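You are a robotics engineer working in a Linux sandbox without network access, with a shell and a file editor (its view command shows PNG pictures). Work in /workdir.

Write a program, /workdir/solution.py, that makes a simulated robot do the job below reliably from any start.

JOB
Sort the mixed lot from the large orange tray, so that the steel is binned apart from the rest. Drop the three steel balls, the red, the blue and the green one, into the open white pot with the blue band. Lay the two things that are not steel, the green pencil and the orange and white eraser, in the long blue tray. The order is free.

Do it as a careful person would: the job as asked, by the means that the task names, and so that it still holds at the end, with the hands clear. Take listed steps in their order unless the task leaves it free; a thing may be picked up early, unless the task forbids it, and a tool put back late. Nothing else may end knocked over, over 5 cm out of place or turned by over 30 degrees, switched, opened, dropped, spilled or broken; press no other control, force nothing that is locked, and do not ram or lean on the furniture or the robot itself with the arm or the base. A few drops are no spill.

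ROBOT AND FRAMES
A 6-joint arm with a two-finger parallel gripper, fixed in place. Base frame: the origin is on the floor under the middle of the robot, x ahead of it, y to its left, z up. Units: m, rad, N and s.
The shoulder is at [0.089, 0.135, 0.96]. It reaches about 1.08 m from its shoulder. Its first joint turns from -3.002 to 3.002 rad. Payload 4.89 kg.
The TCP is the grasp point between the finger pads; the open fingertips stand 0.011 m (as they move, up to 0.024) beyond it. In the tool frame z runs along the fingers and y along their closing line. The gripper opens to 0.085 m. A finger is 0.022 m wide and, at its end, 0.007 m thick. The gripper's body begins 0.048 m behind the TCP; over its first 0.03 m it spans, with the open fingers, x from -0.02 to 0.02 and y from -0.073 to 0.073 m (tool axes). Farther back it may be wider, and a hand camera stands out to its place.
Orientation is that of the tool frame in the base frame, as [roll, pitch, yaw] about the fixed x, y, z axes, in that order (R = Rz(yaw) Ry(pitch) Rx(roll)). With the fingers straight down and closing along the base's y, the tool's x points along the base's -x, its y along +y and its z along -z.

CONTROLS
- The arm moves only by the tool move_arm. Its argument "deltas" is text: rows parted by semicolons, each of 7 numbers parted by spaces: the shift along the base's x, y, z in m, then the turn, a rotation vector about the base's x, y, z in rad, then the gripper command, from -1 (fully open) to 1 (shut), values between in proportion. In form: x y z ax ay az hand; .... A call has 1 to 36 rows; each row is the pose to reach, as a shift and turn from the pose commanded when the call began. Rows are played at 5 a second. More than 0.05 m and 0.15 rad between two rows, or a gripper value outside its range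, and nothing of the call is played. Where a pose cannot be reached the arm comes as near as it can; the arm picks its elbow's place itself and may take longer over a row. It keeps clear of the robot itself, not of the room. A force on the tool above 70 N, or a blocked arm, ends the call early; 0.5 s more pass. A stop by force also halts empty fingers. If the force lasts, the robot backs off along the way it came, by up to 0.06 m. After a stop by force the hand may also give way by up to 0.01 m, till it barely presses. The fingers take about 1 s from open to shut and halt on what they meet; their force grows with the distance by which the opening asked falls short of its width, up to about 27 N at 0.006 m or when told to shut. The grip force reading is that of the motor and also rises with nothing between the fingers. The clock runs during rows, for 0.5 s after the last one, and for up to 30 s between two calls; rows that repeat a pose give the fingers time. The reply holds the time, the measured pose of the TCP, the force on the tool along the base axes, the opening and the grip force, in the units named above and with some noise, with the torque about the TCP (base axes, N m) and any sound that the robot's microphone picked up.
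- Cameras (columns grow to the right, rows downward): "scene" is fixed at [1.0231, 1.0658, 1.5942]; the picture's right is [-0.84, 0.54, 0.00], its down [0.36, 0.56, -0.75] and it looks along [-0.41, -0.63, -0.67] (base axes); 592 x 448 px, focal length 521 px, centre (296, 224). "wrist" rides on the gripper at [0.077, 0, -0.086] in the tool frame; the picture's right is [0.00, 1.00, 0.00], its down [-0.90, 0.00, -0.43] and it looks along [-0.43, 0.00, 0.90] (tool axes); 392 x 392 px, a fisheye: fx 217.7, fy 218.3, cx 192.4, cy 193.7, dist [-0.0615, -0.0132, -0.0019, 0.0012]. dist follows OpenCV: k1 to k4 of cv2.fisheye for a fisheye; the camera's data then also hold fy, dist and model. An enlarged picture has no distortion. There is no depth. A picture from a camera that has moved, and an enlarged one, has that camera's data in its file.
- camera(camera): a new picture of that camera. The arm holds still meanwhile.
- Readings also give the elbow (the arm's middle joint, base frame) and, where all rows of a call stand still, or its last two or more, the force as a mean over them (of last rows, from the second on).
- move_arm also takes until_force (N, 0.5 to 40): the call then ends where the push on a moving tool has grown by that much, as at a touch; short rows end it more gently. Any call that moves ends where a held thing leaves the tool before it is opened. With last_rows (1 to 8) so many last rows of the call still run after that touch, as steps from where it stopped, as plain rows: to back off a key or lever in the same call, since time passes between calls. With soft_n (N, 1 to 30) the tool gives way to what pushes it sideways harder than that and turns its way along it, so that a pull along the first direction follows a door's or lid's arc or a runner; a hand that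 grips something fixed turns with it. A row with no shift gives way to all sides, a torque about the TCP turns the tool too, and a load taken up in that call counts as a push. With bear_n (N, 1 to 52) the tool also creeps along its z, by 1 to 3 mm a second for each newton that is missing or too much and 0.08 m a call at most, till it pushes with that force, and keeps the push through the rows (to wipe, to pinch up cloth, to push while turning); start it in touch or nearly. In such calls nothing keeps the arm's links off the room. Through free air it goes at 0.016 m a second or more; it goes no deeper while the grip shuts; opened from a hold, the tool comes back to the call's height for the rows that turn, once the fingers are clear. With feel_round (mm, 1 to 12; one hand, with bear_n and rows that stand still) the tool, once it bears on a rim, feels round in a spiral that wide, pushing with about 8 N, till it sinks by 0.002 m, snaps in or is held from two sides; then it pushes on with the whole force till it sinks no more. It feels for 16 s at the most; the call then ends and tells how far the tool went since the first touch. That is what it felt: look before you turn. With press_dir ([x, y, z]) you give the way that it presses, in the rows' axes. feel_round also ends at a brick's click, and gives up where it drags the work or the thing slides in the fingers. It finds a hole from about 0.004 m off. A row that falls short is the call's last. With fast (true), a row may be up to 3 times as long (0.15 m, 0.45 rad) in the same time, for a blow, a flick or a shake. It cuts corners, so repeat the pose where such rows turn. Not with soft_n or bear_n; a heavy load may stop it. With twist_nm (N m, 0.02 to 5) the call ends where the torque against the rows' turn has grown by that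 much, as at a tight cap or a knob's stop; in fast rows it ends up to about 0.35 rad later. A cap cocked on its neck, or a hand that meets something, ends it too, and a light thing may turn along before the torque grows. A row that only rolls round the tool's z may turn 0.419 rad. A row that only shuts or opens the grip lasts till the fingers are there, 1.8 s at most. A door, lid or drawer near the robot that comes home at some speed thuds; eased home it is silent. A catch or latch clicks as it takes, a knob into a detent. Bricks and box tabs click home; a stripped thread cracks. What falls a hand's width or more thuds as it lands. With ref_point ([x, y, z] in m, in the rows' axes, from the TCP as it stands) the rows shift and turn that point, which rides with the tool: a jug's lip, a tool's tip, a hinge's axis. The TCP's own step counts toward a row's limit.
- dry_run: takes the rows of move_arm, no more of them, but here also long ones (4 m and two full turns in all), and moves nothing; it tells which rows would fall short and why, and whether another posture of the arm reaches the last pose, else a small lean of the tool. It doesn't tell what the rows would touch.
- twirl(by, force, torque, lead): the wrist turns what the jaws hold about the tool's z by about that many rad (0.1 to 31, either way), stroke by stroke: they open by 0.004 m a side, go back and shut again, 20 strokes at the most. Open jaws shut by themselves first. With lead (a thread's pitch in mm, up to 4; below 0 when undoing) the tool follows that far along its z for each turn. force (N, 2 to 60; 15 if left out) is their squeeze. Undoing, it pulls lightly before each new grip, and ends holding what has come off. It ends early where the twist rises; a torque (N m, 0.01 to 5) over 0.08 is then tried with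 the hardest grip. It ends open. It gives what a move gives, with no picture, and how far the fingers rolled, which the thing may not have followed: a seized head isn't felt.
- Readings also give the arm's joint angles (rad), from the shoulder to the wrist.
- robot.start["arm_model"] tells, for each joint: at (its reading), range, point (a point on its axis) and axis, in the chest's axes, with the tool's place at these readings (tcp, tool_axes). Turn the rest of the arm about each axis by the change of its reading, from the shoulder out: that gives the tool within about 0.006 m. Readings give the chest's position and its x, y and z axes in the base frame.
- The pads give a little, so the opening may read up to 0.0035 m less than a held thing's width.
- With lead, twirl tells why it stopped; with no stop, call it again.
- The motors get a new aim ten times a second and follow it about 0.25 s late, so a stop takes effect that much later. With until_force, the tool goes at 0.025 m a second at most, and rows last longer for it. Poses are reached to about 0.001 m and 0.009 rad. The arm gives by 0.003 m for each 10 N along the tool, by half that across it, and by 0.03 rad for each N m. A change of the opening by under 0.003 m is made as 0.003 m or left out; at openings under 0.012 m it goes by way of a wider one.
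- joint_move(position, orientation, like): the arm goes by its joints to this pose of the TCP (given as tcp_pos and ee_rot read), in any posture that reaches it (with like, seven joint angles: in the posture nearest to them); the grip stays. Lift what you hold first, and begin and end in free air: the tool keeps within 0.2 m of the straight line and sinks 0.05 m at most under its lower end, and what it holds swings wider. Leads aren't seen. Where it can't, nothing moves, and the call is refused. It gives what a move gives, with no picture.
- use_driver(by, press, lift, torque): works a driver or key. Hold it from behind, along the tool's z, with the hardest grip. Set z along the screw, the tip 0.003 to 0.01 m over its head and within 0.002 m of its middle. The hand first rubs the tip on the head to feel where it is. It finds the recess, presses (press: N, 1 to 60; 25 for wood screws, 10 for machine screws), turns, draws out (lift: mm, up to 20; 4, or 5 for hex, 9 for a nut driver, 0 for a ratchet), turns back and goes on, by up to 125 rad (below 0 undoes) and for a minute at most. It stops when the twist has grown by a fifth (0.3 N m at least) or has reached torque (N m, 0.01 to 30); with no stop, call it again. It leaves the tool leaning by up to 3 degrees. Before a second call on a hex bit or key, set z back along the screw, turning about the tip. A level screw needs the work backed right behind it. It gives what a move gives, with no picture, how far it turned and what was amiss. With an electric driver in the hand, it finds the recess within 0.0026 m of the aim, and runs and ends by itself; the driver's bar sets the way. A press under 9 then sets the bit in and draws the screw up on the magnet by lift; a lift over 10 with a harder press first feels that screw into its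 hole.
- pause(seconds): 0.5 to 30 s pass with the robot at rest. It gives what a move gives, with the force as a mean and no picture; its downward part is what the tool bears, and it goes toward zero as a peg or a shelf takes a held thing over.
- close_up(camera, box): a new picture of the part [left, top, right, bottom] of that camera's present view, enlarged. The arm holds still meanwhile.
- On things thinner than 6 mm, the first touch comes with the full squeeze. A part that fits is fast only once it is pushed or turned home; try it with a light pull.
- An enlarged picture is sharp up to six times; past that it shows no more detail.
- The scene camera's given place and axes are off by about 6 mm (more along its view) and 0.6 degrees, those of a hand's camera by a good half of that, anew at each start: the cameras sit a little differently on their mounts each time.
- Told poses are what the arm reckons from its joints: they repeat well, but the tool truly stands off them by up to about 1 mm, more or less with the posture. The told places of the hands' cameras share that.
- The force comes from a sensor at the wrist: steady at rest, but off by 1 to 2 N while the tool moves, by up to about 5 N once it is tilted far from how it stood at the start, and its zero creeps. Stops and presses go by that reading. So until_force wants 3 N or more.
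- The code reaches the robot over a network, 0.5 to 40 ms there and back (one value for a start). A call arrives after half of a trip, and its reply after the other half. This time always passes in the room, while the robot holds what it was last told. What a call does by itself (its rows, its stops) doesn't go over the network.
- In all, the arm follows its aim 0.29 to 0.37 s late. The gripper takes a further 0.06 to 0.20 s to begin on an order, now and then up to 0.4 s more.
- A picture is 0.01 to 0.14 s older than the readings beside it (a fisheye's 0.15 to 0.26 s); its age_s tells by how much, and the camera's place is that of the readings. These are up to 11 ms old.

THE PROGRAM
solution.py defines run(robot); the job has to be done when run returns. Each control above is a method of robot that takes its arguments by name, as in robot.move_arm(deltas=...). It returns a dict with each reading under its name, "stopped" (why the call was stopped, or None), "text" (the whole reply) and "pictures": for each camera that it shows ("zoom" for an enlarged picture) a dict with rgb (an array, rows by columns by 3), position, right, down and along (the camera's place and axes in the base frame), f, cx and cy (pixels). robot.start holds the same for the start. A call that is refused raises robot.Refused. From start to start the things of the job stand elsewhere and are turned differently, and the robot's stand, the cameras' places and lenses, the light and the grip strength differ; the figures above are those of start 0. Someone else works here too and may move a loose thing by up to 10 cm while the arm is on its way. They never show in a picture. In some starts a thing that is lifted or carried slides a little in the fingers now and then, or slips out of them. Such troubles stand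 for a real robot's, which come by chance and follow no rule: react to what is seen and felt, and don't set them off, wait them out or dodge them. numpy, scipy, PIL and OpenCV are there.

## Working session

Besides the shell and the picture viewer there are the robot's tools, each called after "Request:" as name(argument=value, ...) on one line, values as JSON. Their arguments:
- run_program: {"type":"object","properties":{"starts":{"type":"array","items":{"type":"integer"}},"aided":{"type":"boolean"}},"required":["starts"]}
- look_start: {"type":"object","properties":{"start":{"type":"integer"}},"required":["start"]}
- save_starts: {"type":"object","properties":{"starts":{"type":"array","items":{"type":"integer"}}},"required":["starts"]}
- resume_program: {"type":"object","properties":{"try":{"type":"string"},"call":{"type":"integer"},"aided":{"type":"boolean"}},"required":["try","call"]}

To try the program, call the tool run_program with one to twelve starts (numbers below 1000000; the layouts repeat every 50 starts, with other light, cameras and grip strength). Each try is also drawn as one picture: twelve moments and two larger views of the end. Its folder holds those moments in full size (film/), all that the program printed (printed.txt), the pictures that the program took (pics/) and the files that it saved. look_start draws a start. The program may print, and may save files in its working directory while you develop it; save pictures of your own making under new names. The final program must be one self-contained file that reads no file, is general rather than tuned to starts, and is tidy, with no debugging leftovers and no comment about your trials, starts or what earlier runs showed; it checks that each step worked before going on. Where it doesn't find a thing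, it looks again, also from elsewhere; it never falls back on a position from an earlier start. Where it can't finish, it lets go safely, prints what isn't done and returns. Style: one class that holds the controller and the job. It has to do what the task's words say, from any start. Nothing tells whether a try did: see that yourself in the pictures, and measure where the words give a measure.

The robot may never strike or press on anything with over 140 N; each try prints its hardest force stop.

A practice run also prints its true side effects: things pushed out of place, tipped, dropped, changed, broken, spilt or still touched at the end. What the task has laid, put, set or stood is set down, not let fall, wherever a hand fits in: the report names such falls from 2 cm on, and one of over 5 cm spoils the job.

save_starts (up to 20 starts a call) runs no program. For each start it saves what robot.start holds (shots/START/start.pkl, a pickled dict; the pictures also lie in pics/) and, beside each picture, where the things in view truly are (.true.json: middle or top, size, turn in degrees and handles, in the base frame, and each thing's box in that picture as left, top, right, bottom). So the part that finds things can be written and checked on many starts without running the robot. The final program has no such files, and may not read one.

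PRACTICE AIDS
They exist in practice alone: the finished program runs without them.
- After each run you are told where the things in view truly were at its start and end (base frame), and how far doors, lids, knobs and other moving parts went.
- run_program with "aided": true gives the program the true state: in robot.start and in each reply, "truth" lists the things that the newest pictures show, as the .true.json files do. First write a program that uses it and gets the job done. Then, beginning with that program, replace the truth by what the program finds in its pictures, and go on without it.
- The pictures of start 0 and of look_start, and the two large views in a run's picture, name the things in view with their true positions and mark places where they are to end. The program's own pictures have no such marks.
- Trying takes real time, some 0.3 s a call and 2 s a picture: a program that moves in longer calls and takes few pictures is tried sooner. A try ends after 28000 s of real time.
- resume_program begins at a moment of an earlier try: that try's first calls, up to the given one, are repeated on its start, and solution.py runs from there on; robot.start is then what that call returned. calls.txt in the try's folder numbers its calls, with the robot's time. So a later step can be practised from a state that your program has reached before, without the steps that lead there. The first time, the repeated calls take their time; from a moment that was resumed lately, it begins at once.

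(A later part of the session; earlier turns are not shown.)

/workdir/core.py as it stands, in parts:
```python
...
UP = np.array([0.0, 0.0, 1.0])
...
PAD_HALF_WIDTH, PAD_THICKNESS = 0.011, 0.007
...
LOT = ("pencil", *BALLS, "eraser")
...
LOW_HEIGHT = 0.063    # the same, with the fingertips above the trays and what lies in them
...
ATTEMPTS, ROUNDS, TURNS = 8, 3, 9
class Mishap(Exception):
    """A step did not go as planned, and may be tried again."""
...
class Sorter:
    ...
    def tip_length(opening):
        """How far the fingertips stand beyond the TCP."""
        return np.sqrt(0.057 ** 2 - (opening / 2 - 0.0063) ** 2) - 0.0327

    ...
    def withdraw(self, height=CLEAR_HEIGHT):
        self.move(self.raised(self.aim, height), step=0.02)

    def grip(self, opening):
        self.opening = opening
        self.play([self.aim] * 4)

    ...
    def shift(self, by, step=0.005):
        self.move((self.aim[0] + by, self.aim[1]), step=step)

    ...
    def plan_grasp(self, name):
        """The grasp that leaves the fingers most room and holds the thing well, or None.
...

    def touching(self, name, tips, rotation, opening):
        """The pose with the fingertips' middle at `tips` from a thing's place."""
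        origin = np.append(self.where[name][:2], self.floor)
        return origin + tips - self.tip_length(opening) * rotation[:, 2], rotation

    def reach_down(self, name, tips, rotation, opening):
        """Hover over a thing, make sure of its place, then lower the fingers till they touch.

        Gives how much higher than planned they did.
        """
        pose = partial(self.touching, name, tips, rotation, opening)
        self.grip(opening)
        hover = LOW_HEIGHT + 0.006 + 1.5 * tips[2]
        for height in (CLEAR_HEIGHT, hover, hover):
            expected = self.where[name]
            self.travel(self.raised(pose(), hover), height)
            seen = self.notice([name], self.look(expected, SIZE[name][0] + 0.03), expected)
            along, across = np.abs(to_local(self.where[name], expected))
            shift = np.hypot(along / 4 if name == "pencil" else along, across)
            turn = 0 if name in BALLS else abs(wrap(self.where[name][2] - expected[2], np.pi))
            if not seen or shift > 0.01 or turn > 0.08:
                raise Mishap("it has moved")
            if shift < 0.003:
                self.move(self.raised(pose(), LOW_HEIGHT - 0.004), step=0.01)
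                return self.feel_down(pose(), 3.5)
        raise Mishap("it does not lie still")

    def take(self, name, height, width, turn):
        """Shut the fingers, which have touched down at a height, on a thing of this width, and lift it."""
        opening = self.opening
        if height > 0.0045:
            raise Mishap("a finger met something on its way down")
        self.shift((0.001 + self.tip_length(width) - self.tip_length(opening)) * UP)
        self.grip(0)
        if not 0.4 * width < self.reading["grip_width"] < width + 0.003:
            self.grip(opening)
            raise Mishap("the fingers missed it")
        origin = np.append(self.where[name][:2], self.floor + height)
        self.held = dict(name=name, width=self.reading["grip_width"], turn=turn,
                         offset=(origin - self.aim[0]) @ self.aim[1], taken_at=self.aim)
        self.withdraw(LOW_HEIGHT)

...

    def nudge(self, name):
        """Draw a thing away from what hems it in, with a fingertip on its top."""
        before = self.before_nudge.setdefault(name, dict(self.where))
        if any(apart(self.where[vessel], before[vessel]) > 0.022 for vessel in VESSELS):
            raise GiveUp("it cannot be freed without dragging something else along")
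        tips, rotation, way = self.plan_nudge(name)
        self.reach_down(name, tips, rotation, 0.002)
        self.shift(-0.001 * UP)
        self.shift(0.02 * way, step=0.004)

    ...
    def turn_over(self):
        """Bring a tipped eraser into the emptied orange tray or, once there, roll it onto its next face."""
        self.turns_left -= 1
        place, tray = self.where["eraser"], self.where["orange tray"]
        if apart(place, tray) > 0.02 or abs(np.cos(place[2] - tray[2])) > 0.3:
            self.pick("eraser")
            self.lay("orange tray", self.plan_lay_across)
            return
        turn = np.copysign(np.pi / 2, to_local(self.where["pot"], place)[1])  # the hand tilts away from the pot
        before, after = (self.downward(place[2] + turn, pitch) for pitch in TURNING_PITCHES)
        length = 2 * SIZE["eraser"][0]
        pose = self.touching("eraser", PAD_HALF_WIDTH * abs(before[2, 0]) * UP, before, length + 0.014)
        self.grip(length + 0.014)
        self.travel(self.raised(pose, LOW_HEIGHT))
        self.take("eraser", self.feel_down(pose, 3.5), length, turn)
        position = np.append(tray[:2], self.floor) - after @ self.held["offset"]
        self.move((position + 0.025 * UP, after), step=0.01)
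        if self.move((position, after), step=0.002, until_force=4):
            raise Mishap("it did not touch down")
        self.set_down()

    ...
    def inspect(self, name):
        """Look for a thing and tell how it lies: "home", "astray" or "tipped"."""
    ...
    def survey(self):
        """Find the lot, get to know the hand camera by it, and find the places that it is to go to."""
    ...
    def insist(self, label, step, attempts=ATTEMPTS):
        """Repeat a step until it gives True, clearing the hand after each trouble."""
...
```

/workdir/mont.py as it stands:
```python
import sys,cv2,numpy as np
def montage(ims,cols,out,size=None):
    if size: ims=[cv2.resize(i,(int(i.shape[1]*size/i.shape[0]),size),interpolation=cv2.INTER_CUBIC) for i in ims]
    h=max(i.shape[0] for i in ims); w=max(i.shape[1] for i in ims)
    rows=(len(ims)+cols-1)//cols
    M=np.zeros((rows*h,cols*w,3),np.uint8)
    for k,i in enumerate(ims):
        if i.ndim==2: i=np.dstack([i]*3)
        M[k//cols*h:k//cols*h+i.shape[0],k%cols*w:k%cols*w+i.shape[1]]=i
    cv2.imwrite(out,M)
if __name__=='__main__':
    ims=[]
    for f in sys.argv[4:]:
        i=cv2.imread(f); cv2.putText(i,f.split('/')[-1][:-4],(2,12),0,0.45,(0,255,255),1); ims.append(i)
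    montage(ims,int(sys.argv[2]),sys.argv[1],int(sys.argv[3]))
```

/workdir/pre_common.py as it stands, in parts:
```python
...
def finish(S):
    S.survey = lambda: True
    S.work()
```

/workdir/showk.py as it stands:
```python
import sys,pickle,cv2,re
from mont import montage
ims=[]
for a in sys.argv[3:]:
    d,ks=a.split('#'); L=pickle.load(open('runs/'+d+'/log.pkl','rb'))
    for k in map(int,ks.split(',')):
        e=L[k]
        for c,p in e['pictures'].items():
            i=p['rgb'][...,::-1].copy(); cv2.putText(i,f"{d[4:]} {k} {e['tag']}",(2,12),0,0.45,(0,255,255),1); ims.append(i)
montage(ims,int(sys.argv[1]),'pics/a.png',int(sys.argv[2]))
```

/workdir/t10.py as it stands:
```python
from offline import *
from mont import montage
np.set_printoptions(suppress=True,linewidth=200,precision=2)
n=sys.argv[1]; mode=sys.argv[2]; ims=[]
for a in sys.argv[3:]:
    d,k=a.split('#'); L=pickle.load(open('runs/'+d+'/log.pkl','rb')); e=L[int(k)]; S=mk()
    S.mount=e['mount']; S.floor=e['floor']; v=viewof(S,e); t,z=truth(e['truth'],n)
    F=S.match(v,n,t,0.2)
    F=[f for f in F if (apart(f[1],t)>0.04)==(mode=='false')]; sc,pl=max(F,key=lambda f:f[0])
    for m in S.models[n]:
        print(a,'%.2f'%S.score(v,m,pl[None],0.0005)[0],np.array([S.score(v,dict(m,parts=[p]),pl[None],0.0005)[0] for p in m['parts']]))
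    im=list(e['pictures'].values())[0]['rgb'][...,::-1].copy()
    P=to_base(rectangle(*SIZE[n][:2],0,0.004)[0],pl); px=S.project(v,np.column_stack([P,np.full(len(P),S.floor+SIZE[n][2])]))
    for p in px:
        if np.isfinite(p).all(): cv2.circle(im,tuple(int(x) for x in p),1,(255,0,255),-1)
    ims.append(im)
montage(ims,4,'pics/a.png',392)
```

```bash
cd /workdir && for s in 16 21 23; do echo == $s; sed -n '/STAGE quarter/,$p' runs/017_start$s/dev.txt | grep -v -E "find (pencil|\w+ ball|pot|blue tray)|locate.*find orange|GRASP|^  File|^    [a-z~]" | cut -c1-165 | head -64; done
```

```text
== 16
STAGE quarter turns 2
  [197.3] #65 locate_eraser_zoom: find eraser ['0.93/0.82'] [0.601 0.573 5.5  ] err 0.2 0.3 0.1
  [197.3] #67 PRINT True true tilt 0
  [204.9] #69 pick_eraser_zoom: find eraser ['0.92/0.81'] [0.602 0.572 5.488] err 1.3 -0.4 -0.6
  [210.6] touch h=-0.7 z=0.8246 aimerr [ 0.8  0.  -0.3] xyerr [ 0.4 -0.3] F [-0.3, -0.2, 1.6] lean 0.00
  [213.7] shut 0.0221 F [-0.4, 0.2, 0.8]
  [219.1] #72 lay_eraser_zoom: find orange tray ['0.84/0.73'] [0.617 0.517 2.353] err 0.5 -3.9 -0.2
  [225.2] touch h=-0.4 z=0.8271 aimerr [-0.5  0.3 -0.3] xyerr [-0.2  0.1] F [0.0, 0.1, 1.2] lean 0.00
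  [226.5] let go eraser w 0.0221 at [0.616 0.517 0.828] lean 0.00 F [-0.2, 0.1, 0.7]
  [232.9] #75 locate_eraser_zoom: find eraser ['0.93/0.86'] [ 0.617  0.517 -2.352] err 0.3 0.5 0.3
  [232.9] #77 PRINT True true tilt 0
  [247.1] touch h=-1.0 z=0.8196 aimerr [ 0.1  0.1 -0.1] xyerr [-0.1  1.1] F [0.0, 1.1, 1.2] lean 0.50
  [250.2] shut 0.0619 F [-0.2, 0.9, -0.1]
  [259.6] let go eraser w 0.0619 at [0.603 0.532 0.827] lean 0.72 F [0.6, -1.3, 0.8]
  [267.4] #81 locate_eraser_zoom: find eraser ['0.92/0.81'] [0.611 0.522 3.95 ] err 0.8 1.0 0.3
  [267.4] #83 PRINT False true tilt 90
  [280.4] touch h=-1.0 z=0.8196 aimerr [ 0.3 -0.1 -0.2] xyerr [-0.2  0.8] F [-0.2, 0.5, 1.0] lean 0.50
  [283.5] shut 0.0619 F [0.1, 1.3, 0.1]
  [293.2] let go eraser w 0.0619 at [0.604 0.534 0.824] lean 0.72 F [0.6, -0.8, 1.6]
  [300.8] #87 locate_eraser_zoom: find eraser ['0.91/0.82'] [0.61  0.528 3.969] err -0.1 1.0 0.4
  [300.8] #89 PRINT False true tilt 180
  [309.2] #91 pick_eraser_zoom: find eraser ['0.92/0.83'] [0.607 0.528 3.975] err 1.8 -0.5 0.8
  [314.9] touch h=-0.8 z=0.8245 aimerr [-0.3 -0.8 -0.4] xyerr [-0.5 -0.7] F [0.1, 0.5, 1.7] lean 0.00
  [318.5] shut 0.0221 F [-0.1, 0.2, 1.3]
  [331.5] touch h=-0.8 z=0.8267 aimerr [0.2 0.6 0.1] xyerr [0.5 0.6] F [-0.2, 0.4, 1.7] lean 0.00
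  [332.8] let go eraser w 0.0221 at [0.41  0.795 0.828] lean 0.00 F [-0.1, 0.4, 0.4]
STAGED
  [339.2] #95 locate_pencil_zoom: find eraser ['0.94/0.61'] [0.411 0.794 2.912] err 0.9 0.7 -0.1
  [355.5] #103 locate_eraser_zoom: find eraser ['0.94/0.68'] [0.413 0.795 2.906] err -0.7 -0.3 -0.5
  [355.5] #105 PRINT False true tilt 180
  [361.6] #107 pick_eraser_zoom: find eraser ['0.94'] [0.413 0.795 2.9  ] err -0.6 -0.3 -0.8
  [367.9] touch h=-1.1 z=0.8153 aimerr [-0.2 -0.5 -0.3] xyerr [ 0.2 -0.4] F [-0.5, -0.1, 1.4] lean 0.00
  [371.5] shut 0.0619 F [-0.8, 0.5, 0.4]
  [378.2] #109 lay_eraser_zoom: find orange tray ['0.86/0.73'] [0.618 0.52  2.356] err 0.3 -0.1 0.0
  [384.9] touch h=-0.9 z=0.8212 aimerr [-0.5  0.2 -0.2] xyerr [-0.5  0.6] F [-0.2, 0.8, 1.5] lean 0.00
  [386.2] let go eraser w 0.0619 at [0.618 0.52  0.822] lean 0.00 F [-0.2, 0.2, 0.3]
  [392.6] #111 locate_eraser_zoom: find eraser ['0.93/0.84'] [0.618 0.521 3.919] err -0.2 -0.6 -0.5
  [392.6] #113 PRINT False true tilt []
  [410.5] touch h=-0.8 z=0.8198 aimerr [-0.3 -0.5 -0.3] xyerr [-0.3  0.4] F [-0.3, 1.6, 1.0] lean 0.50
  [413.6] shut 0.0619 F [0.1, 1.0, -0.4]
  [422.9] let go eraser w 0.0619 at [0.604 0.534 0.826] lean 0.72 F [0.8, -1.3, 0.6]
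   [424.8] TRUE eraser [ 0.613  0.523 -2.356  0.816] -> [0.61  0.527 0.813] -135.0 tilt 90
  [430.7] #115 locate_eraser_zoom: find eraser ['0.92/0.81'] [0.61  0.525 3.925] err 1.5 1.6 -0.1
  [430.7] #117 PRINT False true tilt 90
   [438.9] TRUE eraser [ 0.61   0.527 -2.356  0.813] -> [0.659 0.483 0.813] -135.0 tilt 90
  [443.6] touch h=-0.8 z=0.8198 aimerr [-1.  -0.4  0.1] xyerr [-0.7  1.2] F [-0.1, 1.3, 0.5] lean 0.50
   [448.0] TRUE eraser [ 0.659  0.483 -2.356  0.813] -> [0.664 0.49  0.813] -135.0 tilt 90
   [448.0] TRUE orange block tray [ 0.618  0.521 -0.785  0.808] -> [0.624 0.529 0.808] -45.0 tilt 0
  [448.0] shut 0.0 F [-0.7, -0.6, 7.0]
eraser: the fingers missed it
  [455.8] #119 locate_eraser_zoom: find eraser ['0.95/0.83'] [0.664 0.489 3.931] err -0.4 0.5 0.2
  [459.1] #121 locate_eraser_zoom: find eraser ['0.93/0.81'] [0.664 0.489 3.931] err -0.2 0.7 0.2
  [459.1] #123 PRINT False true tilt 90
  [467.9] #125 pick_eraser_zoom: find eraser ['0.86/0.80'] [0.662 0.488 3.925] err 1.8 0.1 -0.1
  [473.6] touch h=-0.6 z=0.8247 aimerr [-0.2 -1.  -0.5] xyerr [-0.2 -0.7] F [0.0, 0.0, 1.4] lean 0.00
  [476.9] shut 0.0115 F [-0.4, 0.4, 1.1]
  [480.5] #127 lay_eraser_zoom: find orange tray ['0.84/0.71'] [0.62  0.524 2.35 ] err 0.9 -3.1 -0.4
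  [486.9] touch h=-0.9 z=0.8266 aimerr [ 0.  -0.6 -0.6] xyerr [ 0.3 -0.3] F [0.0, 0.6, 1.6] lean 0.00
  [488.1] let go eraser w 0.0115 at [0.62  0.523 0.828] lean 0.00 F [-0.6, 0.2, 0.9]
  [494.5] #129 locate_eraser_zoom: find eraser ['0.93/0.85'] [ 0.622  0.525 -2.36 ] err 0.2 0.5 -0.2
  [494.5] #131 PRINT False true tilt 90
  [508.8] touch h=-1.0 z=0.8196 aimerr [ 0.  -0.  -0.5] xyerr [-1.   0.8] F [0.0, 0.9, 1.5] lean 0.50
  [512.3] shut 0.0619 F [0.2, 0.7, -1.0]
  [521.8] let go eraser w 0.0619 at [0.607 0.541 0.824] lean 0.72 F [0.3, -0.8, 0.7]
== 21
STAGE quarter turns 1
  [197.5] #63 locate_eraser_zoom: find eraser ['0.91/0.82'] [0.673 0.642 5.506] err 2.0 -0.4 0.5
  [197.5] #65 PRINT True true tilt 0
  [205.1] #67 pick_eraser_zoom: find eraser ['0.92/0.80'] [0.672 0.642 5.5  ] err 1.1 -1.2 0.1
  [210.9] touch h=0.1 z=0.8243 aimerr [0.1 0.1 0.2] xyerr [-0.5 -0.1] F [0.1, -0.2, 0.7] lean 0.00
  [214.2] shut 0.0221 F [0.5, 0.1, 0.0]
  [219.8] #70 lay_eraser_zoom: find orange tray ['0.85/0.72'] [0.689 0.589 2.353] err 1.3 -1.3 -0.2
  [225.8] touch h=0.1 z=0.8265 aimerr [-0.3  0.3 -0.1] xyerr [-0.3  0.4] F [-0.2, 0.0, 1.0] lean 0.00
  [227.1] let go eraser w 0.0221 at [0.689 0.59  0.828] lean 0.00 F [0.3, -0.1, 0.1]
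  [233.7] #73 locate_eraser_zoom: find eraser ['0.92/0.83'] [0.688 0.588 3.912] err 2.9 1.3 -0.8
  [233.7] #75 PRINT True true tilt 0
  [248.4] touch h=0.1 z=0.8196 aimerr [-0.  -0.3 -0.2] xyerr [0.4 0.8] F [0.3, 1.2, 0.8] lean 0.50
  [251.8] shut 0.0619 F [0.1, 0.7, -0.9]
  [260.9] let go eraser w 0.0619 at [0.675 0.604 0.829] lean 0.72 F [-0.3, -1.0, 0.2]
  [268.3] #79 locate_eraser_zoom: find eraser ['0.92/0.81'] [ 0.684  0.593 -2.372] err 1.3 1.4 0.1
  [268.3] #81 PRINT False true tilt 90
  [276.9] #83 pick_eraser_zoom: find eraser ['0.86/0.80'] [0.683 0.593 3.906] err 1.8 0.5 -0.2
  [282.5] touch h=0.3 z=0.8245 aimerr [ 0.2  0.1 -0.4] xyerr [0.1 0.1] F [-0.1, 0.5, 1.1] lean 0.00
  [286.1] shut 0.0115 F [0.2, 0.5, 0.1]
  [298.5] touch h=0.2 z=0.8266 aimerr [-0.1  0.1 -0.4] xyerr [ 0.2 -0.1] F [-0.4, 0.2, 0.6] lean 0.00
  [299.8] let go eraser w 0.0115 at [0.491 0.722 0.828] lean 0.00 F [-0.4, 0.2, -0.2]
STAGED
  [308.4] #89 locate_pencil_zoom: find eraser ['0.93/0.56'] [0.491 0.721 5.544] err 1.9 -0.5 -0.4
  [323.9] #97 locate_eraser_zoom: find eraser ['0.94/0.55'] [0.491 0.722 5.556] err 1.7 0.1 0.3
  [323.9] #99 PRINT False true tilt 90
  [334.5] #101 pick_eraser_zoom: find eraser ['0.87'] [0.491 0.721 5.538] err 2.0 -0.9 -0.7
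  [340.7] touch h=0.0 z=0.8153 aimerr [-0.7 -0.3 -0.5] xyerr [-0.5 -0. ] F [0.2, 0.3, 1.5] lean 0.00
  [344.3] shut 0.0619 F [-0.2, 0.1, 0.6]
  [350.2] #103 lay_eraser_zoom: find orange tray ['0.88/0.73'] [0.689 0.591 2.353] err -0.1 -0.3 -0.2
  [356.9] touch h=0.3 z=0.8213 aimerr [-0.1  0.1 -0.1] xyerr [0.3 0.4] F [-0.2, 0.9, 0.2] lean 0.00
  [358.2] let go eraser w 0.0619 at [0.689 0.592 0.822] lean 0.01 F [-0.3, 0.6, -0.5]
  [364.2] #105 locate_eraser_zoom: find eraser ['0.92/0.81'] [0.689 0.59  3.913] err 1.7 0.2 -0.8
  [364.2] #107 PRINT False true tilt 90
  [382.0] touch h=0.3 z=0.8198 aimerr [-0.2 -0.4  0.1] xyerr [-0.2 -0.5] F [0.7, 1.0, 0.5] lean 0.50
  [385.3] shut 0.0619 F [0.5, 1.1, -0.9]
  [395.0] let go eraser w 0.0619 at [0.675 0.605 0.824] lean 0.72 F [-0.5, -0.9, 0.3]
  [402.6] #109 locate_eraser_zoom: find eraser ['0.91/0.82'] [0.68  0.597 3.919] err 1.9 1.9 0.5
  [402.6] #111 PRINT False true tilt 180
  [415.9] touch h=0.1 z=0.8196 aimerr [ 0.1 -0.2  0.1] xyerr [-1.   0.2] F [0.2, 1.1, 0.5] lean 0.50
  [419.1] shut 0.0619 F [1.1, 0.8, -0.3]
  [428.0] let go eraser w 0.0619 at [0.675 0.605 0.829] lean 0.72 F [-0.4, -0.6, 0.3]
   [429.7] TRUE eraser [ 0.685  0.596 -2.356  0.815] -> [0.681 0.599 0.813] -135.0 tilt 90
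  [435.4] #113 locate_eraser_zoom: find eraser ['0.92/0.81'] [ 0.681  0.597 -2.358] err 1.5 1.9 -0.1
  [435.4] #115 PRINT False true tilt 90
  [448.8] touch h=0.3 z=0.8198 aimerr [-0.3  0.1 -0.3] xyerr [-0.3  0.6] F [0.5, 1.5, 1.1] lean 0.50
  [452.0] shut 0.0619 F [0.4, 0.9, -0.2]
  [461.6] let go eraser w 0.0619 at [0.674 0.606 0.824] lean 0.72 F [-0.7, -0.8, 0.3]
  [469.4] #117 locate_eraser_zoom: find eraser ['0.91/0.82'] [0.682 0.596 3.944] err 1.4 1.4 -0.0
  [469.4] #119 PRINT True true tilt 0
  [479.1] #121 pick_eraser_zoom: find eraser ['0.91/0.83'] [0.681 0.597 3.944] err 1.7 0.2 -0.0
  [484.8] touch h=0.4 z=0.8246 aimerr [ 0.6 -0.6 -0.4] xyerr [ 0.6 -0.3] F [0.0, -0.1, 0.7] lean 0.00
  [487.9] shut 0.0221 F [-0.6, -0.1, 0.5]
  [503.1] touch h=0.3 z=0.8267 aimerr [-0.   0.2 -0.5] xyerr [0.1 0.1] F [0.1, -0.5, 1.1] lean 0.00
  [504.4] let go eraser w 0.0221 at [0.492 0.722 0.828] lean 0.00 F [0.0, -0.5, 0.0]
  [511.0] #127 locate_eraser_zoom: find eraser ['0.93'] [0.492 0.722 5.544] err 1.7 -0.1 -0.4
  [511.0] #129 PRINT True true tilt 0
  [515.7] #131 locate_eraser_zoom: find eraser ['0.93/0.61'] [0.492 0.722 5.55 ] err 1.3 0.0 -0.0
  [515.7] #133 PRINT True true tilt 0
  [531.8] #141 locate_pencil_zoom: find eraser ['0.94'] [0.492 0.722 5.544] err 1.5 0.1 -0.4
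Everything is sorted.
END 531.8 cpu 62
== 23
STAGE quarter turns 2
  [196.7] #57 locate_eraser_zoom: find eraser ['0.93/0.81'] [0.566 0.608 5.5  ] err -0.0 -0.0 0.1
  [196.7] #59 PRINT True true tilt 0
  [204.2] #61 pick_eraser_zoom: find eraser ['0.93/0.83'] [0.566 0.607 5.5  ] err 0.2 -0.8 0.1
  [210.0] touch h=-0.8 z=0.8247 aimerr [-0.4 -0.5 -0.4] xyerr [-0.2 -0. ] F [-0.4, -0.4, 1.2] lean 0.00
  [213.4] shut 0.022 F [-0.8, -0.4, 0.6]
  [218.9] #64 lay_eraser_zoom: find orange tray ['0.85/0.74'] [0.582 0.551 2.35 ] err 1.8 -3.2 -0.4
  [225.1] touch h=-0.9 z=0.8268 aimerr [-0.7  0.1 -0.3] xyerr [-0.9  0.3] F [-0.2, 0.2, 1.2] lean 0.00
  [226.4] let go eraser w 0.022 at [0.581 0.552 0.828] lean 0.00 F [-0.5, -0.2, 0.3]
  [233.0] #67 locate_eraser_zoom: find eraser ['0.94/0.81'] [ 0.582  0.55  -5.497] err -1.8 -1.5 0.0
  [233.0] #69 PRINT True true tilt 0
  [248.1] touch h=-1.0 z=0.8198 aimerr [ 0.7 -0.3 -0.1] xyerr [-0.1  0.3] F [-1.0, 1.1, 1.9] lean 0.50
  [251.2] shut 0.062 F [-1.0, 0.7, 0.6]
   [252.9] STOP stopped in row 5: the held thing left the tool; the commanded pose is now the measured one [0.6039, 0.5282, 0.8652] 0.036 d in row 5: the held thing 
Traceback (most recent call last):
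<run_path>.Mishap: stopped in row 5: the held thing left the tool; the commanded pose is now the measured one
END 252.9 cpu 23
```

```bash
cd /workdir && python showk.py 3 520 017_start16#78,79 017_start21#76,77 017_start23#70 017_start21#81
```

```text
(no output)
```

View /workdir/pics/a.png

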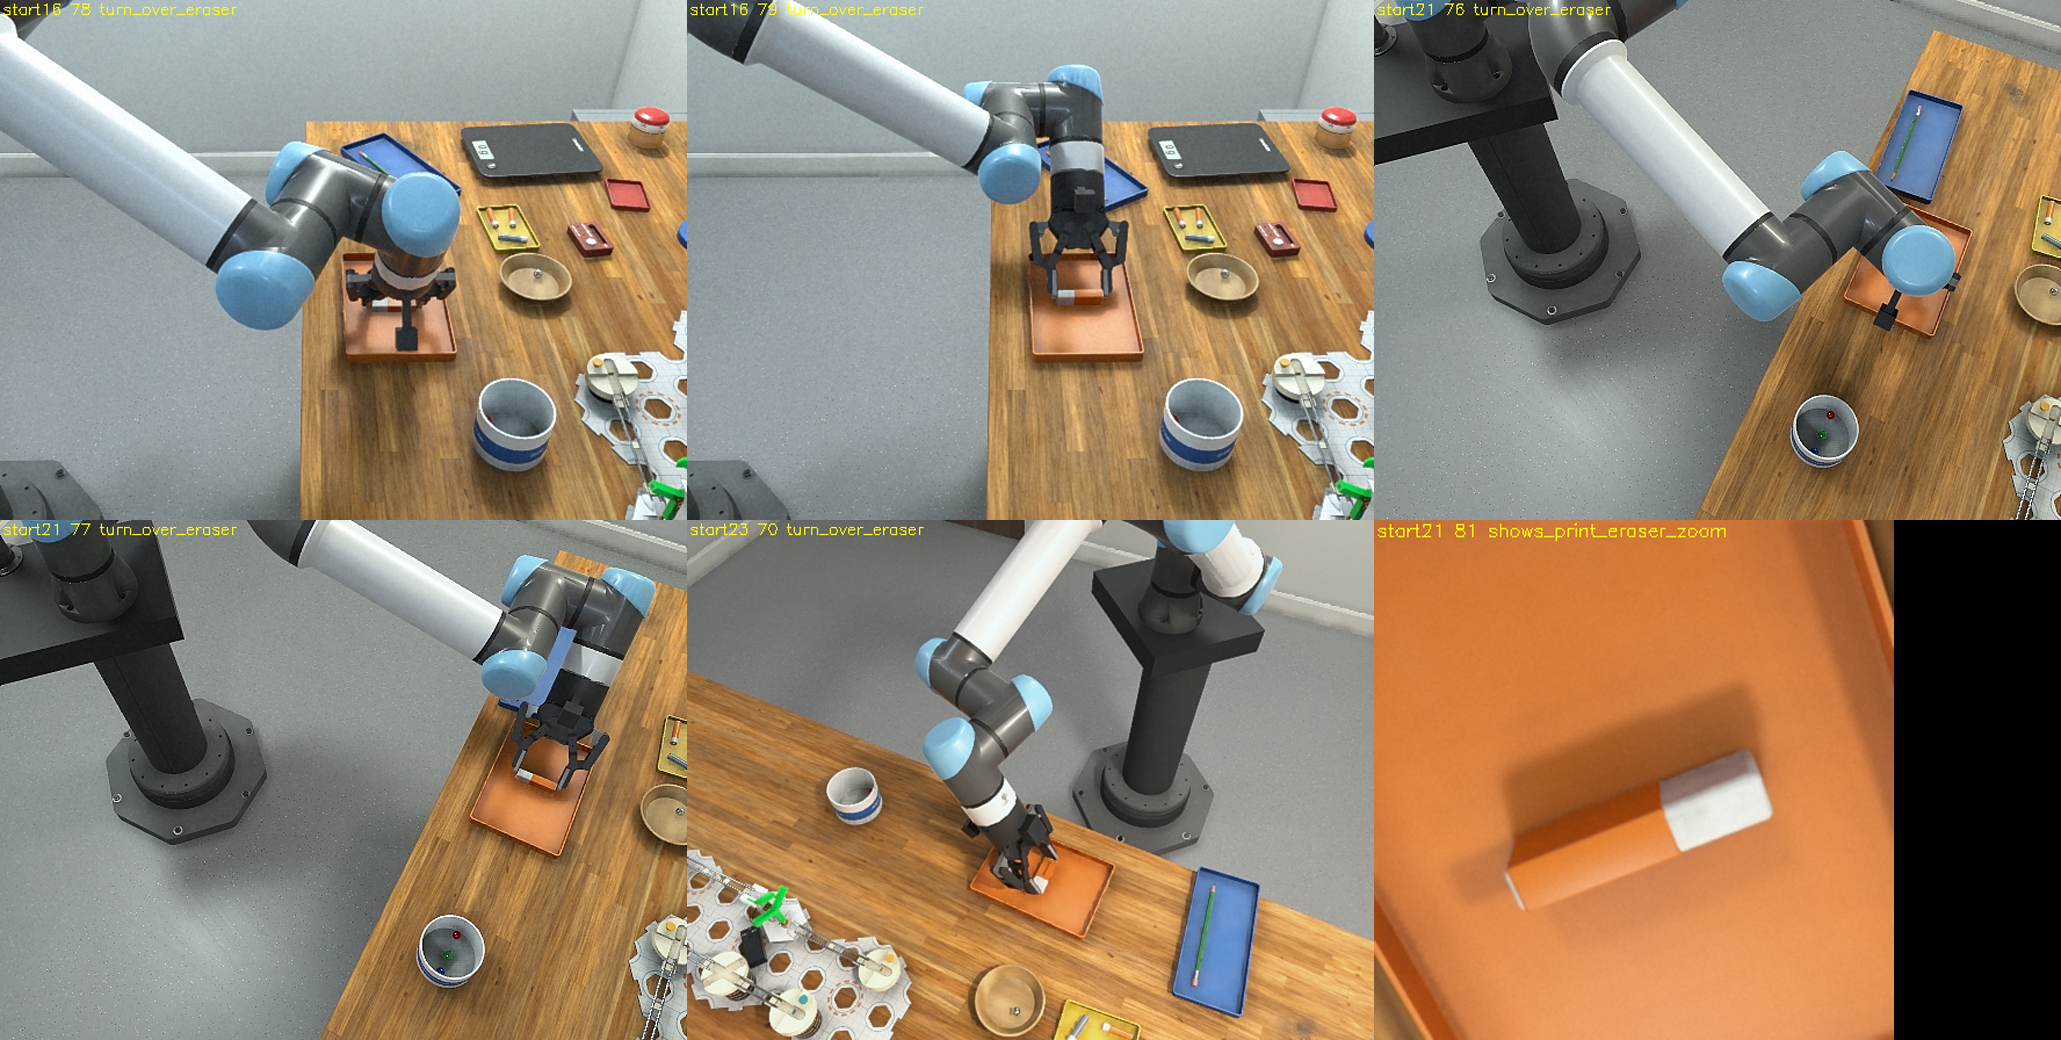

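```bash
cd /workdir && python - <<'EOF'
s=open('core.py').read()
def rep(a,b):
    global s
    assert s.count(a)==1,(s.count(a),a)
    s=s.replace(a,b)
def between(a,b,new):
    global s
    i=s.index(a); j=s.index(b,i)
    s=s[:i]+new+s[j:]
between('    def touching(self','        self.grip(opening)\n        hover','''    def reach_down(self, name, tips, rotation, opening):
        """Hover over a thing, make sure of its place, then lower the fingers till they touch.

        `tips` is where the fingertips are to touch, from the thing's place. Gives how much higher they did.
        """
        def pose():
            origin = np.append(self.where[name][:2], self.floor)
            return origin + tips - self.tip_length(opening) * rotation[:, 2], rotation

''')
between('    def take(self','    def nudge(self','''    def take(self, name, tips, rotation, opening, width, turn):
        """Reach down to a thing of this width, grip it and lift it. `turn` is the tool's heading against it."""
        height = self.reach_down(name, tips, rotation, opening)
        if height > 0.0045:
            raise Mishap("a finger met something on its way down")
        self.shift((0.001 + self.tip_length(width) - self.tip_length(opening)) * UP)
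        self.grip(0)
        if not 0.4 * width < self.reading["grip_width"] < width + 0.003:
            self.grip(opening)
            raise Mishap("the fingers missed it")
        origin = np.append(self.where[name][:2], self.floor + height)
        self.held = dict(name=name, width=self.reading["grip_width"], turn=turn,
                         offset=(origin - self.aim[0]) @ rotation, taken_at=self.aim)
        self.withdraw(LOW_HEIGHT)

    def pick(self, name):
        """Take up a thing that has just been located."""
        grasp = self.plan_grasp(name)
        if grasp is None:
            self.nudge(name)
            raise Mishap("there was no room for the fingers")
        self.take(name, **grasp)

''')
between('''        pose = self.touching("eraser"''','''        position = np.append(tray[:2], self.floor) - after''','''        self.take("eraser", PAD_HALF_WIDTH * abs(before[2, 0]) * UP, before, length + 0.014, length, turn)
''')
open('core.py','w').write(s)
EOF
cat > pre4.py <<'EOF'


def prestep(S, spy):
    S.survey()
    for n in LOT[:-1]: S.insist(n, partial(S.sort, n))
    def stage():
        if S.inspect('eraser') == 'tipped': return True
        S.turn_over()
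    S.insist('stage', stage)
    S.turns_left = TURNS
    print('STAGED')
    finish(S)
EOF
cat core.py devwrap.py pre_common.py pre4.py > solution.py
```

```text
(no output)
```

Request:
run_program(starts=[23,3,26,4], aided=true)

```text
start 23: the program ran to its end; ended at 481 s after 314 calls; force stops 0; side effects: none; picture: runs/018_start23/film.png
truly, at the start (base frame, m): red ball middle [0.654, 0.534, 0.808], turned -45.0 degrees; ball pot middle [0.844, 0.305, 0.83], turned -3.0 degrees; blue ball middle [0.622, 0.509, 0.808], turned -45.0 degrees; green ball middle [0.612, 0.562, 0.808], turned -45.0 degrees; eraser middle [0.566, 0.608, 0.808], turned -45.0 degrees; blue rail tray top [0.364, 0.739, 0.802], turned 51.0 degrees; pencil middle [0.555, 0.527, 0.806], turned -45.0 degrees; orange block tray middle [0.583, 0.555, 0.808], turned -45.0 degrees; blue rail tray middle [0.364, 0.739, 0.807], turned 51.0 degrees
truly, at the end (base frame, m): ball pot middle [0.844, 0.306, 0.83], turned -3.0 degrees; eraser middle [0.355, 0.751, 0.808], turned 51.0 degrees; blue rail tray top [0.364, 0.739, 0.802], turned 51.0 degrees; pencil middle [0.381, 0.726, 0.806], turned -129.0 degrees; blue rail tray middle [0.364, 0.739, 0.807], turned 51.0 degrees; orange battery middle [0.568, 0.813, 0.807], turned -41.0 degrees; bench scale tare button middle [0.489, 0.924, 0.819], slid to -0.0 (shut 0.0, open 0.002); yellow battery tray middle [0.598, 0.81, 0.805], turned -39.0 degrees; orange battery middle [0.59, 0.835, 0.807], turned -53.0 degrees; grey battery middle [0.619, 0.792, 0.807], turned 33.0 degrees; orange block tray middle [0.583, 0.558, 0.808], turned -45.0 degrees; silver ball middle [0.693, 0.741, 0.811], turned -45.0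 degrees; wooden ball dish middle [0.697, 0.725, 0.811], turned -45.0 degrees; bench scale middle [0.502, 1.025, 0.809], turned -40.0 degrees; tester bay contact spring middle [0.693, 0.894, 0.814], slid to -0.0 (shut 0.0, open 0.002); test key middle [0.715, 0.852, 0.818], slid to -0.0 (shut 0.0, open 0.003)
truly, parts that move: yellow release key slides from 0 (shut) to 5 (open) mm: -0 at the start, -0 to -0 on the way, -0 at the end; green lever turns from 0 (shut) to 360 (open) degrees: -0 at the start, -0 to -0 on the way, -0 at the end; lift switch slides from 0 (shut) to 5 (open) mm: 0 at the start, 0 to 0 on the way, 0 at the end; bench scale tare button slides from 0 (shut) to 2 (open) mm: -0 at the start, -0 to -0 on the way, -0 at the end; test key slides from 0 (shut) to 3 (open) mm: -0 at the start, -0 to -0 on the way, -0 at the end; tester bay contact spring slides from 0 (shut) to 2 (open) mm: -0 at the start, -0 to -0 on the way, -0 at the end
stage: stopped in row 9: the held thing left the tool; the commanded pose is now the measured one
STAGED
Everything is sorted.
END 481.4 cpu 53

start 3: the program ran to its end; ended at 458 s after 298 calls; force stops 0; side effects: none; picture: runs/018_start3/film.png
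truly, at the start (base frame, m): red ball middle [0.725, 0.605, 0.808], turned -45.0 degrees; ball pot middle [0.945, 0.51, 0.83], turned 41.0 degrees; blue ball middle [0.693, 0.58, 0.808], turned -45.0 degrees; green ball middle [0.682, 0.633, 0.808], turned -45.0 degrees; eraser middle [0.636, 0.679, 0.808], turned -45.0 degrees; blue rail tray top [0.35, 0.885, 0.802], turned -11.0 degrees; pencil middle [0.626, 0.598, 0.806], turned -45.0 degrees
truly, at the end (base frame, m): ball pot middle [0.945, 0.51, 0.83], turned 41.0 degrees; blue ball middle [0.963, 0.483, 0.808], turned 108.0 degrees; eraser middle [0.352, 0.901, 0.808], turned -11.0 degrees; blue rail tray top [0.35, 0.885, 0.802], turned -11.0 degrees; pencil middle [0.348, 0.864, 0.806], turned -11.0 degrees; blue rail tray middle [0.35, 0.885, 0.807], turned -11.0 degrees; bench scale tare button middle [0.56, 0.995, 0.819], slid to -0.0 (shut 0.0, open 0.002); orange battery middle [0.639, 0.884, 0.807], turned -41.0 degrees; orange battery middle [0.661, 0.906, 0.807], turned -53.0 degrees; yellow battery tray middle [0.668, 0.88, 0.805], turned -39.0 degrees; bench scale middle [0.573, 1.096, 0.809], turned -40.0 degrees; grey battery middle [0.69, 0.863, 0.807], turned 33.0 degrees; orange block tray middle [0.654, 0.628, 0.808], turned -45.0 degrees
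truly, parts that move: yellow release key slides from 0 (shut) to 5 (open) mm: -0 at the start, -0 to -0 on the way, -0 at the end; green lever turns from 0 (shut) to 360 (open) degrees: -0 at the start, -0 to -0 on the way, -0 at the end; bench scale tare button slides from 0 (shut) to 2 (open) mm: -0 at the start, -0 to -0 on the way, -0 at the end; test key slides from 0 (shut) to 3 (open) mm: -0 at the start, -0 to -0 on the way, -0 at the end
STAGED
Everything is sorted.
END 457.4 cpu 52

start 26: the program ran to its end; ended at 526 s after 352 calls; force stops 0; side effects: none; picture: runs/018_start26/film.png
truly, at the start (base frame, m): ball pot middle [0.95, 0.311, 0.83], turned 39.0 degrees; eraser middle [0.636, 0.608, 0.808], turned -45.0 degrees; blue rail tray top [0.436, 0.835, 0.802], turned -22.0 degrees; pencil middle [0.626, 0.527, 0.806], turned -45.0 degrees
truly, at the end (base frame, m): ball pot middle [0.95, 0.311, 0.83], turned 39.0 degrees; eraser middle [0.443, 0.848, 0.808], turned 158.0 degrees; blue rail tray top [0.436, 0.835, 0.802], turned -22.0 degrees; pencil middle [0.43, 0.815, 0.806], turned -21.0 degrees; blue rail tray middle [0.436, 0.835, 0.807], turned -22.0 degrees; bench scale tare button middle [0.56, 0.924, 0.819], slid to -0.0 (shut 0.0, open 0.002); orange battery middle [0.639, 0.813, 0.807], turned -41.0 degrees; orange battery middle [0.661, 0.835, 0.807], turned -53.0 degrees; yellow battery tray middle [0.668, 0.81, 0.805], turned -39.0 degrees; bench scale middle [0.573, 1.025, 0.809], turned -40.0 degrees; grey battery middle [0.69, 0.792, 0.807], turned 33.0 degrees; orange block tray middle [0.653, 0.557, 0.808], turned -45.0 degrees; silver ball middle [0.764, 0.741, 0.811], turned -45.0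 degrees; wooden ball dish middle [0.767, 0.725, 0.811], turned -45.0 degrees; battery tester middle [0.776, 0.871, 0.808], turned -37.0 degrees; test key middle [0.785, 0.852, 0.818], slid to -0.0 (shut 0.0, open 0.003)
truly, parts that move: yellow release key slides from 0 (shut) to 5 (open) mm: -0 at the start, -0 to -0 on the way, -0 at the end; test key slides from 0 (shut) to 3 (open) mm: -0 at the start, -0 to -0 on the way, -0 at the end; green lever turns from 0 (shut) to 360 (open) degrees: -0 at the start, -0 to -0 on the way, -0 at the end; lift switch slides from 0 (shut) to 5 (open) mm: 0 at the start, 0 to 0 on the way, 0 at the end; bench scale tare button slides from 0 (shut) to 2 (open) mm: -0 at the start, -0 to -0 on the way, -0 at the end; tester bay contact spring slides from 0 (shut) to 2 (open) mm: -0 at the start, -0 to -0 on the way, -0 at the end; teal release key slides from 0 (shut) to 5 (open) mm: -0 at the start, -0 to -0 on the way, -0 at the end
stage: it has moved
STAGED
eraser: it has moved
eraser: it has moved
eraser: it has moved
eraser: it has moved
Everything is sorted.
END 525.6 cpu 66

start 4: the program ran to its end; ended at 463 s after 308 calls; force stops 0; side effects: none; picture: runs/018_start4/film.png
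truly, at the start (base frame, m): ball pot middle [0.894, 0.479, 0.83], turned -104.0 degrees; eraser middle [0.671, 0.644, 0.808], turned -45.0 degrees; blue rail tray top [0.495, 0.813, 0.802], turned -5.0 degrees; pencil middle [0.661, 0.562, 0.806], turned -45.0 degrees
truly, at the end (base frame, m): ball pot middle [0.894, 0.479, 0.83], turned -104.0 degrees; eraser middle [0.5, 0.828, 0.808], turned 174.0 degrees; blue rail tray top [0.495, 0.813, 0.802], turned -5.0 degrees; pencil middle [0.494, 0.792, 0.806], turned -6.0 degrees; blue rail tray middle [0.495, 0.813, 0.807], turned -5.0 degrees; orange battery middle [0.674, 0.849, 0.807], turned -41.0 degrees; bench scale tare button middle [0.595, 0.96, 0.819], slid to -0.0 (shut 0.0, open 0.002); orange battery middle [0.696, 0.871, 0.807], turned -53.0 degrees; yellow battery tray middle [0.703, 0.845, 0.805], turned -39.0 degrees; grey battery middle [0.725, 0.828, 0.807], turned 33.0 degrees; orange block tray middle [0.688, 0.593, 0.808], turned -45.0 degrees; bench scale middle [0.608, 1.061, 0.809], turned -40.0 degrees; silver ball middle [0.799, 0.777, 0.811], turned -45.0 degrees; wooden ball dish middle [0.802, 0.76, 0.811], turned -45.0 degrees; test key middle [0.82, 0.888, 0.818], slid to -0.0 (shut 0.0, open 0.003); battery tester middle [0.811, 0.907, 0.808], turned -37.0 degrees
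truly, parts that move: test key slides from 0 (shut) to 3 (open) mm: -0 at the start, -0 to -0 on the way, -0 at the end; yellow release key slides from 0 (shut) to 5 (open) mm: -0 at the start, -0 to -0 on the way, -0 at the end; green lever turns from 0 (shut) to 360 (open) degrees: -0 at the start, -0 to -0 on the way, -0 at the end; bench scale tare button slides from 0 (shut) to 2 (open) mm: -0 at the start, -0 to -0 on the way, -0 at the end
STAGED
eraser: it has moved
Everything is sorted.
END 462.9 cpu 55
```

```bash
cd /workdir && for d in runs/018*; do echo == $d; grep -E "pick_eraser|turn_over_eraser|PRINT|STOP|TRUE (era|ora)|^[a-zA-Z]" $d/dev.txt | grep -v GRASP | cut -c1-150; done
```

```text
== runs/018_start23
  [4.6] #5 PRINT True true tilt 0
CAL [  3.2   0.3  -6.5  -6.3  -2.8   3.5 801.9] n 18 rms 0.64 max 1.86
  [195.5] #59 PRINT True true tilt 0
  [203.1] #61 pick_eraser_zoom: find eraser ['0.93/0.84'] [0.565 0.607 5.5  ] err 0.0 -0.8 0.1
   [215.6] STOP stopped in row 9: the held thing left the tool; the commanded pose is now the measured one [0.5758, 0.5773, 0.8644] 0.0 d in row 9: th
stage: stopped in row 9: the held thing left the tool; the commanded pose is now the measured one
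  [222.0] #65 PRINT True true tilt 0
  [229.4] #67 pick_eraser_zoom: find eraser ['0.94/0.84'] [0.573 0.586 6.1  ] err 0.7 -1.9 -0.5
  [257.3] #73 PRINT True true tilt 0
  [267.5] #75 turn_over_eraser_zoom: find eraser ['0.79/0.71'] [0.582 0.551 0.775] err -0.5 -1.5 -0.6
   [288.1] TRUE eraser [0.578 0.558 0.785 0.815] -> [0.575 0.561 0.813] 45.0 tilt 90
  [293.6] #79 PRINT False true tilt 90
STAGED
  [313.4] #91 PRINT False true tilt 90
  [321.5] #93 turn_over_eraser_zoom: find eraser ['0.82/0.72'] [0.576 0.559 0.769] err -0.9 -2.5 -1.0
  [348.8] #97 PRINT False true tilt 180
  [357.1] #99 turn_over_eraser_zoom: find eraser ['0.79/0.72'] [0.579 0.561 0.763] err -0.1 -2.9 -0.3
   [377.7] TRUE eraser [0.58  0.558 0.785 0.815] -> [0.577 0.562 0.813] 45.0 tilt 90
  [383.4] #103 PRINT False true tilt 90
  [391.7] #105 turn_over_eraser_zoom: find eraser ['0.81/0.71'] [0.579 0.56  0.75 ] err -0.2 -3.0 -2.0
  [418.7] #109 PRINT True true tilt 0
  [427.5] #111 pick_eraser_zoom: find eraser ['0.92/0.82'] [0.576 0.561 0.8  ] err -1.1 -1.1 -0.2
  [456.9] #117 PRINT True true tilt 0
  [461.4] #121 PRINT True true tilt 0
Everything is sorted.
END 481.4 cpu 53
== runs/018_start26
  [9.2] #7 PRINT True true tilt 0
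CAL [  0.2  -2.5  -2.3   1.5  -1.9   0.1 803.3] n 18 rms 0.43 max 1.17
  [206.1] #65 PRINT True true tilt 0
  [213.6] #67 pick_eraser_zoom: find eraser ['0.79/0.78', '0.77/0.76'] None 
stage: it has moved
  [218.5] #71 PRINT True true tilt 0
  [225.1] #73 pick_eraser_zoom: find eraser ['0.85/0.80'] [0.636 0.609 5.488] err -0.3 0.6 -0.6
  [253.9] #79 PRINT True true tilt 0
  [263.8] #81 turn_over_eraser_zoom: find eraser ['0.80/0.75'] [0.652 0.552 3.956] err 0.3 1.1 1.7
  [290.9] #85 PRINT False true tilt 90
STAGED
  [311.2] #97 PRINT False true tilt 90
  [319.4] #99 turn_over_eraser_zoom: find eraser ['0.74/0.70'] [0.647 0.559 3.931] err 0.8 2.0 0.2
  [321.4] #101 turn_over_eraser_zoom: find eraser ['0.75/0.70'] [0.647 0.559 3.925] err 0.8 1.8 -0.1
  [348.6] #105 PRINT False true tilt 180
  [356.8] #107 turn_over_eraser_zoom: find eraser ['0.79/0.75'] [0.645 0.564 3.931] err 0.3 0.5 0.2
   [377.7] TRUE eraser [ 0.647  0.561 -2.356  0.815] -> [0.644 0.564 0.813] -135.0 tilt 90
  [383.6] #111 PRINT False true tilt 90
  [391.6] #113 turn_over_eraser_zoom: find eraser ['0.74/0.70'] [0.644 0.562 3.981] err 1.0 1.3 3.1
eraser: it has moved
  [396.4] #117 PRINT False true tilt 90
  [403.7] #119 turn_over_eraser_zoom: find eraser ['0.73/0.70', '0.76/0.69'] None 
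eraser: it has moved
  [409.7] #123 PRINT False true tilt 90
  [416.8] #125 turn_over_eraser_zoom: find eraser ['0.74/0.70', '0.76/0.70'] None 
eraser: it has moved
  [422.4] #129 PRINT False true tilt 90
  [429.4] #131 turn_over_eraser_zoom: find eraser ['0.74/0.70', '0.77/0.70'] None 
eraser: it has moved
  [435.1] #135 PRINT False true tilt 90
  [442.2] #137 turn_over_eraser_zoom: find eraser ['0.73/0.71'] [0.645 0.562 3.956] err 0.6 1.9 1.7
  [469.1] #141 PRINT True true tilt 0
  [477.0] #143 pick_eraser_zoom: find eraser ['0.91/0.82'] [0.644 0.566 3.906] err 2.1 -1.0 0.8
  [507.3] #149 PRINT True true tilt 0
Everything is sorted.
END 525.6 cpu 66
== runs/018_start3
  [4.8] #5 PRINT True true tilt 0
CAL [  2.7  -1.8   3.5  -4.   -1.3  -3.  802.8] n 18 rms 0.42 max 0.93
  [197.1] #61 PRINT True true tilt 0
  [204.7] #63 pick_eraser_zoom: find eraser ['0.92/0.79'] [0.637 0.679 5.506] err 0.0 -0.3 0.5
  [233.4] #69 PRINT True true tilt 0
  [243.3] #71 turn_over_eraser_zoom: find eraser ['0.80/0.69'] [0.656 0.624 3.931] err 0.4 1.6 0.2
   [263.9] TRUE eraser [ 0.649  0.631 -2.356  0.815] -> [0.646 0.634 0.813] -135.0 tilt 90
  [269.6] #75 PRINT False true tilt 90
STAGED
  [290.5] #87 PRINT False true tilt 90
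  [299.0] #89 turn_over_eraser_zoom: find eraser ['0.78/0.69'] [0.646 0.632 3.981] err 0.9 1.5 3.1
  [325.8] #93 PRINT False true tilt 180
  [333.8] #95 turn_over_eraser_zoom: find eraser ['0.81/0.73'] [ 0.645  0.636 -2.328] err 0.6 2.3 0.6
   [354.5] TRUE eraser [ 0.649  0.632 -2.339  0.815] -> [0.646 0.635 0.813] -134.0 tilt 90
  [360.2] #99 PRINT False true tilt 90
  [368.6] #101 turn_over_eraser_zoom: find eraser ['0.78/0.69'] [ 0.647  0.633 -2.284] err 0.7 1.5 3.1
  [395.9] #105 PRINT True true tilt 0
  [404.4] #107 pick_eraser_zoom: find eraser ['0.91/0.81'] [0.643 0.636 3.963] err 1.4 -0.1 0.0
  [435.2] #113 PRINT True true tilt 0
  [439.9] #117 PRINT True true tilt 0
Everything is sorted.
END 457.4 cpu 52
== runs/018_start4
  [6.0] #5 PRINT True true tilt 0
CAL [  2.    1.6  -1.8   0.4  -1.2  -0.3 802.4] n 18 rms 0.44 max 1.41
  [191.8] #59 PRINT True true tilt 0
  [199.1] #61 pick_eraser_zoom: find eraser ['0.91/0.82'] [0.672 0.644 5.506] err 0.4 -0.3 0.5
  [230.9] #69 PRINT True true tilt 0
  [241.0] #71 turn_over_eraser_zoom: find eraser ['0.80/0.75'] [0.691 0.589 3.931] err -0.8 1.6 0.2
  [267.5] #75 PRINT False true tilt 90
STAGED
  [286.5] #87 PRINT False true tilt 90
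  [294.6] #89 turn_over_eraser_zoom: find eraser ['0.80/0.71'] [0.682 0.594 4.037] err 0.4 1.9 4.3
eraser: it has moved
  [299.4] #93 PRINT False true tilt 90
  [306.2] #95 turn_over_eraser_zoom: find eraser ['0.80/0.71'] [0.682 0.595 4.031] err 0.2 1.7 4.0
  [333.3] #99 PRINT False true tilt 180
  [341.6] #101 turn_over_eraser_zoom: find eraser ['0.80/0.75'] [0.685 0.598 3.975] err -0.7 2.3 0.8
  [368.0] #105 PRINT False true tilt 90
  [376.2] #107 turn_over_eraser_zoom: find eraser ['0.80/0.72'] [0.686 0.595 4.031] err 0.1 2.3 3.0
  [403.5] #111 PRINT True true tilt 0
  [412.3] #113 pick_eraser_zoom: find eraser ['0.91/0.82'] [0.68  0.6   3.988] err 0.6 -0.1 0.5
  [442.3] #119 PRINT True true tilt 0
  [446.2] #123 PRINT True true tilt 0
Everything is sorted.
END 462.9 cpu 55
```

```bash
cd /workdir && python t10.py eraser true 018_start26#67 018_start26#73 018_start26#119 018_start26#63
```

```text
018_start26#67 0.79 [1.01 1.01 1.01 0.39]
018_start26#67 0.57 [1.01 1.01 0.52 0.21]
018_start26#73 0.81 [1.01 0.96 1.01 0.44]
018_start26#73 0.45 [0.76 0.58 0.78 0.12]
018_start26#119 0.37 [0.06 0.99 0.99 0.31]
018_start26#119 0.73 [0.93 1.01 0.83 0.36]
018_start26#63 0.91 [1.01 1.01 1.01 0.68]
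018_start26#63 0.67 [1.01 1.01 0.72 0.27]
```

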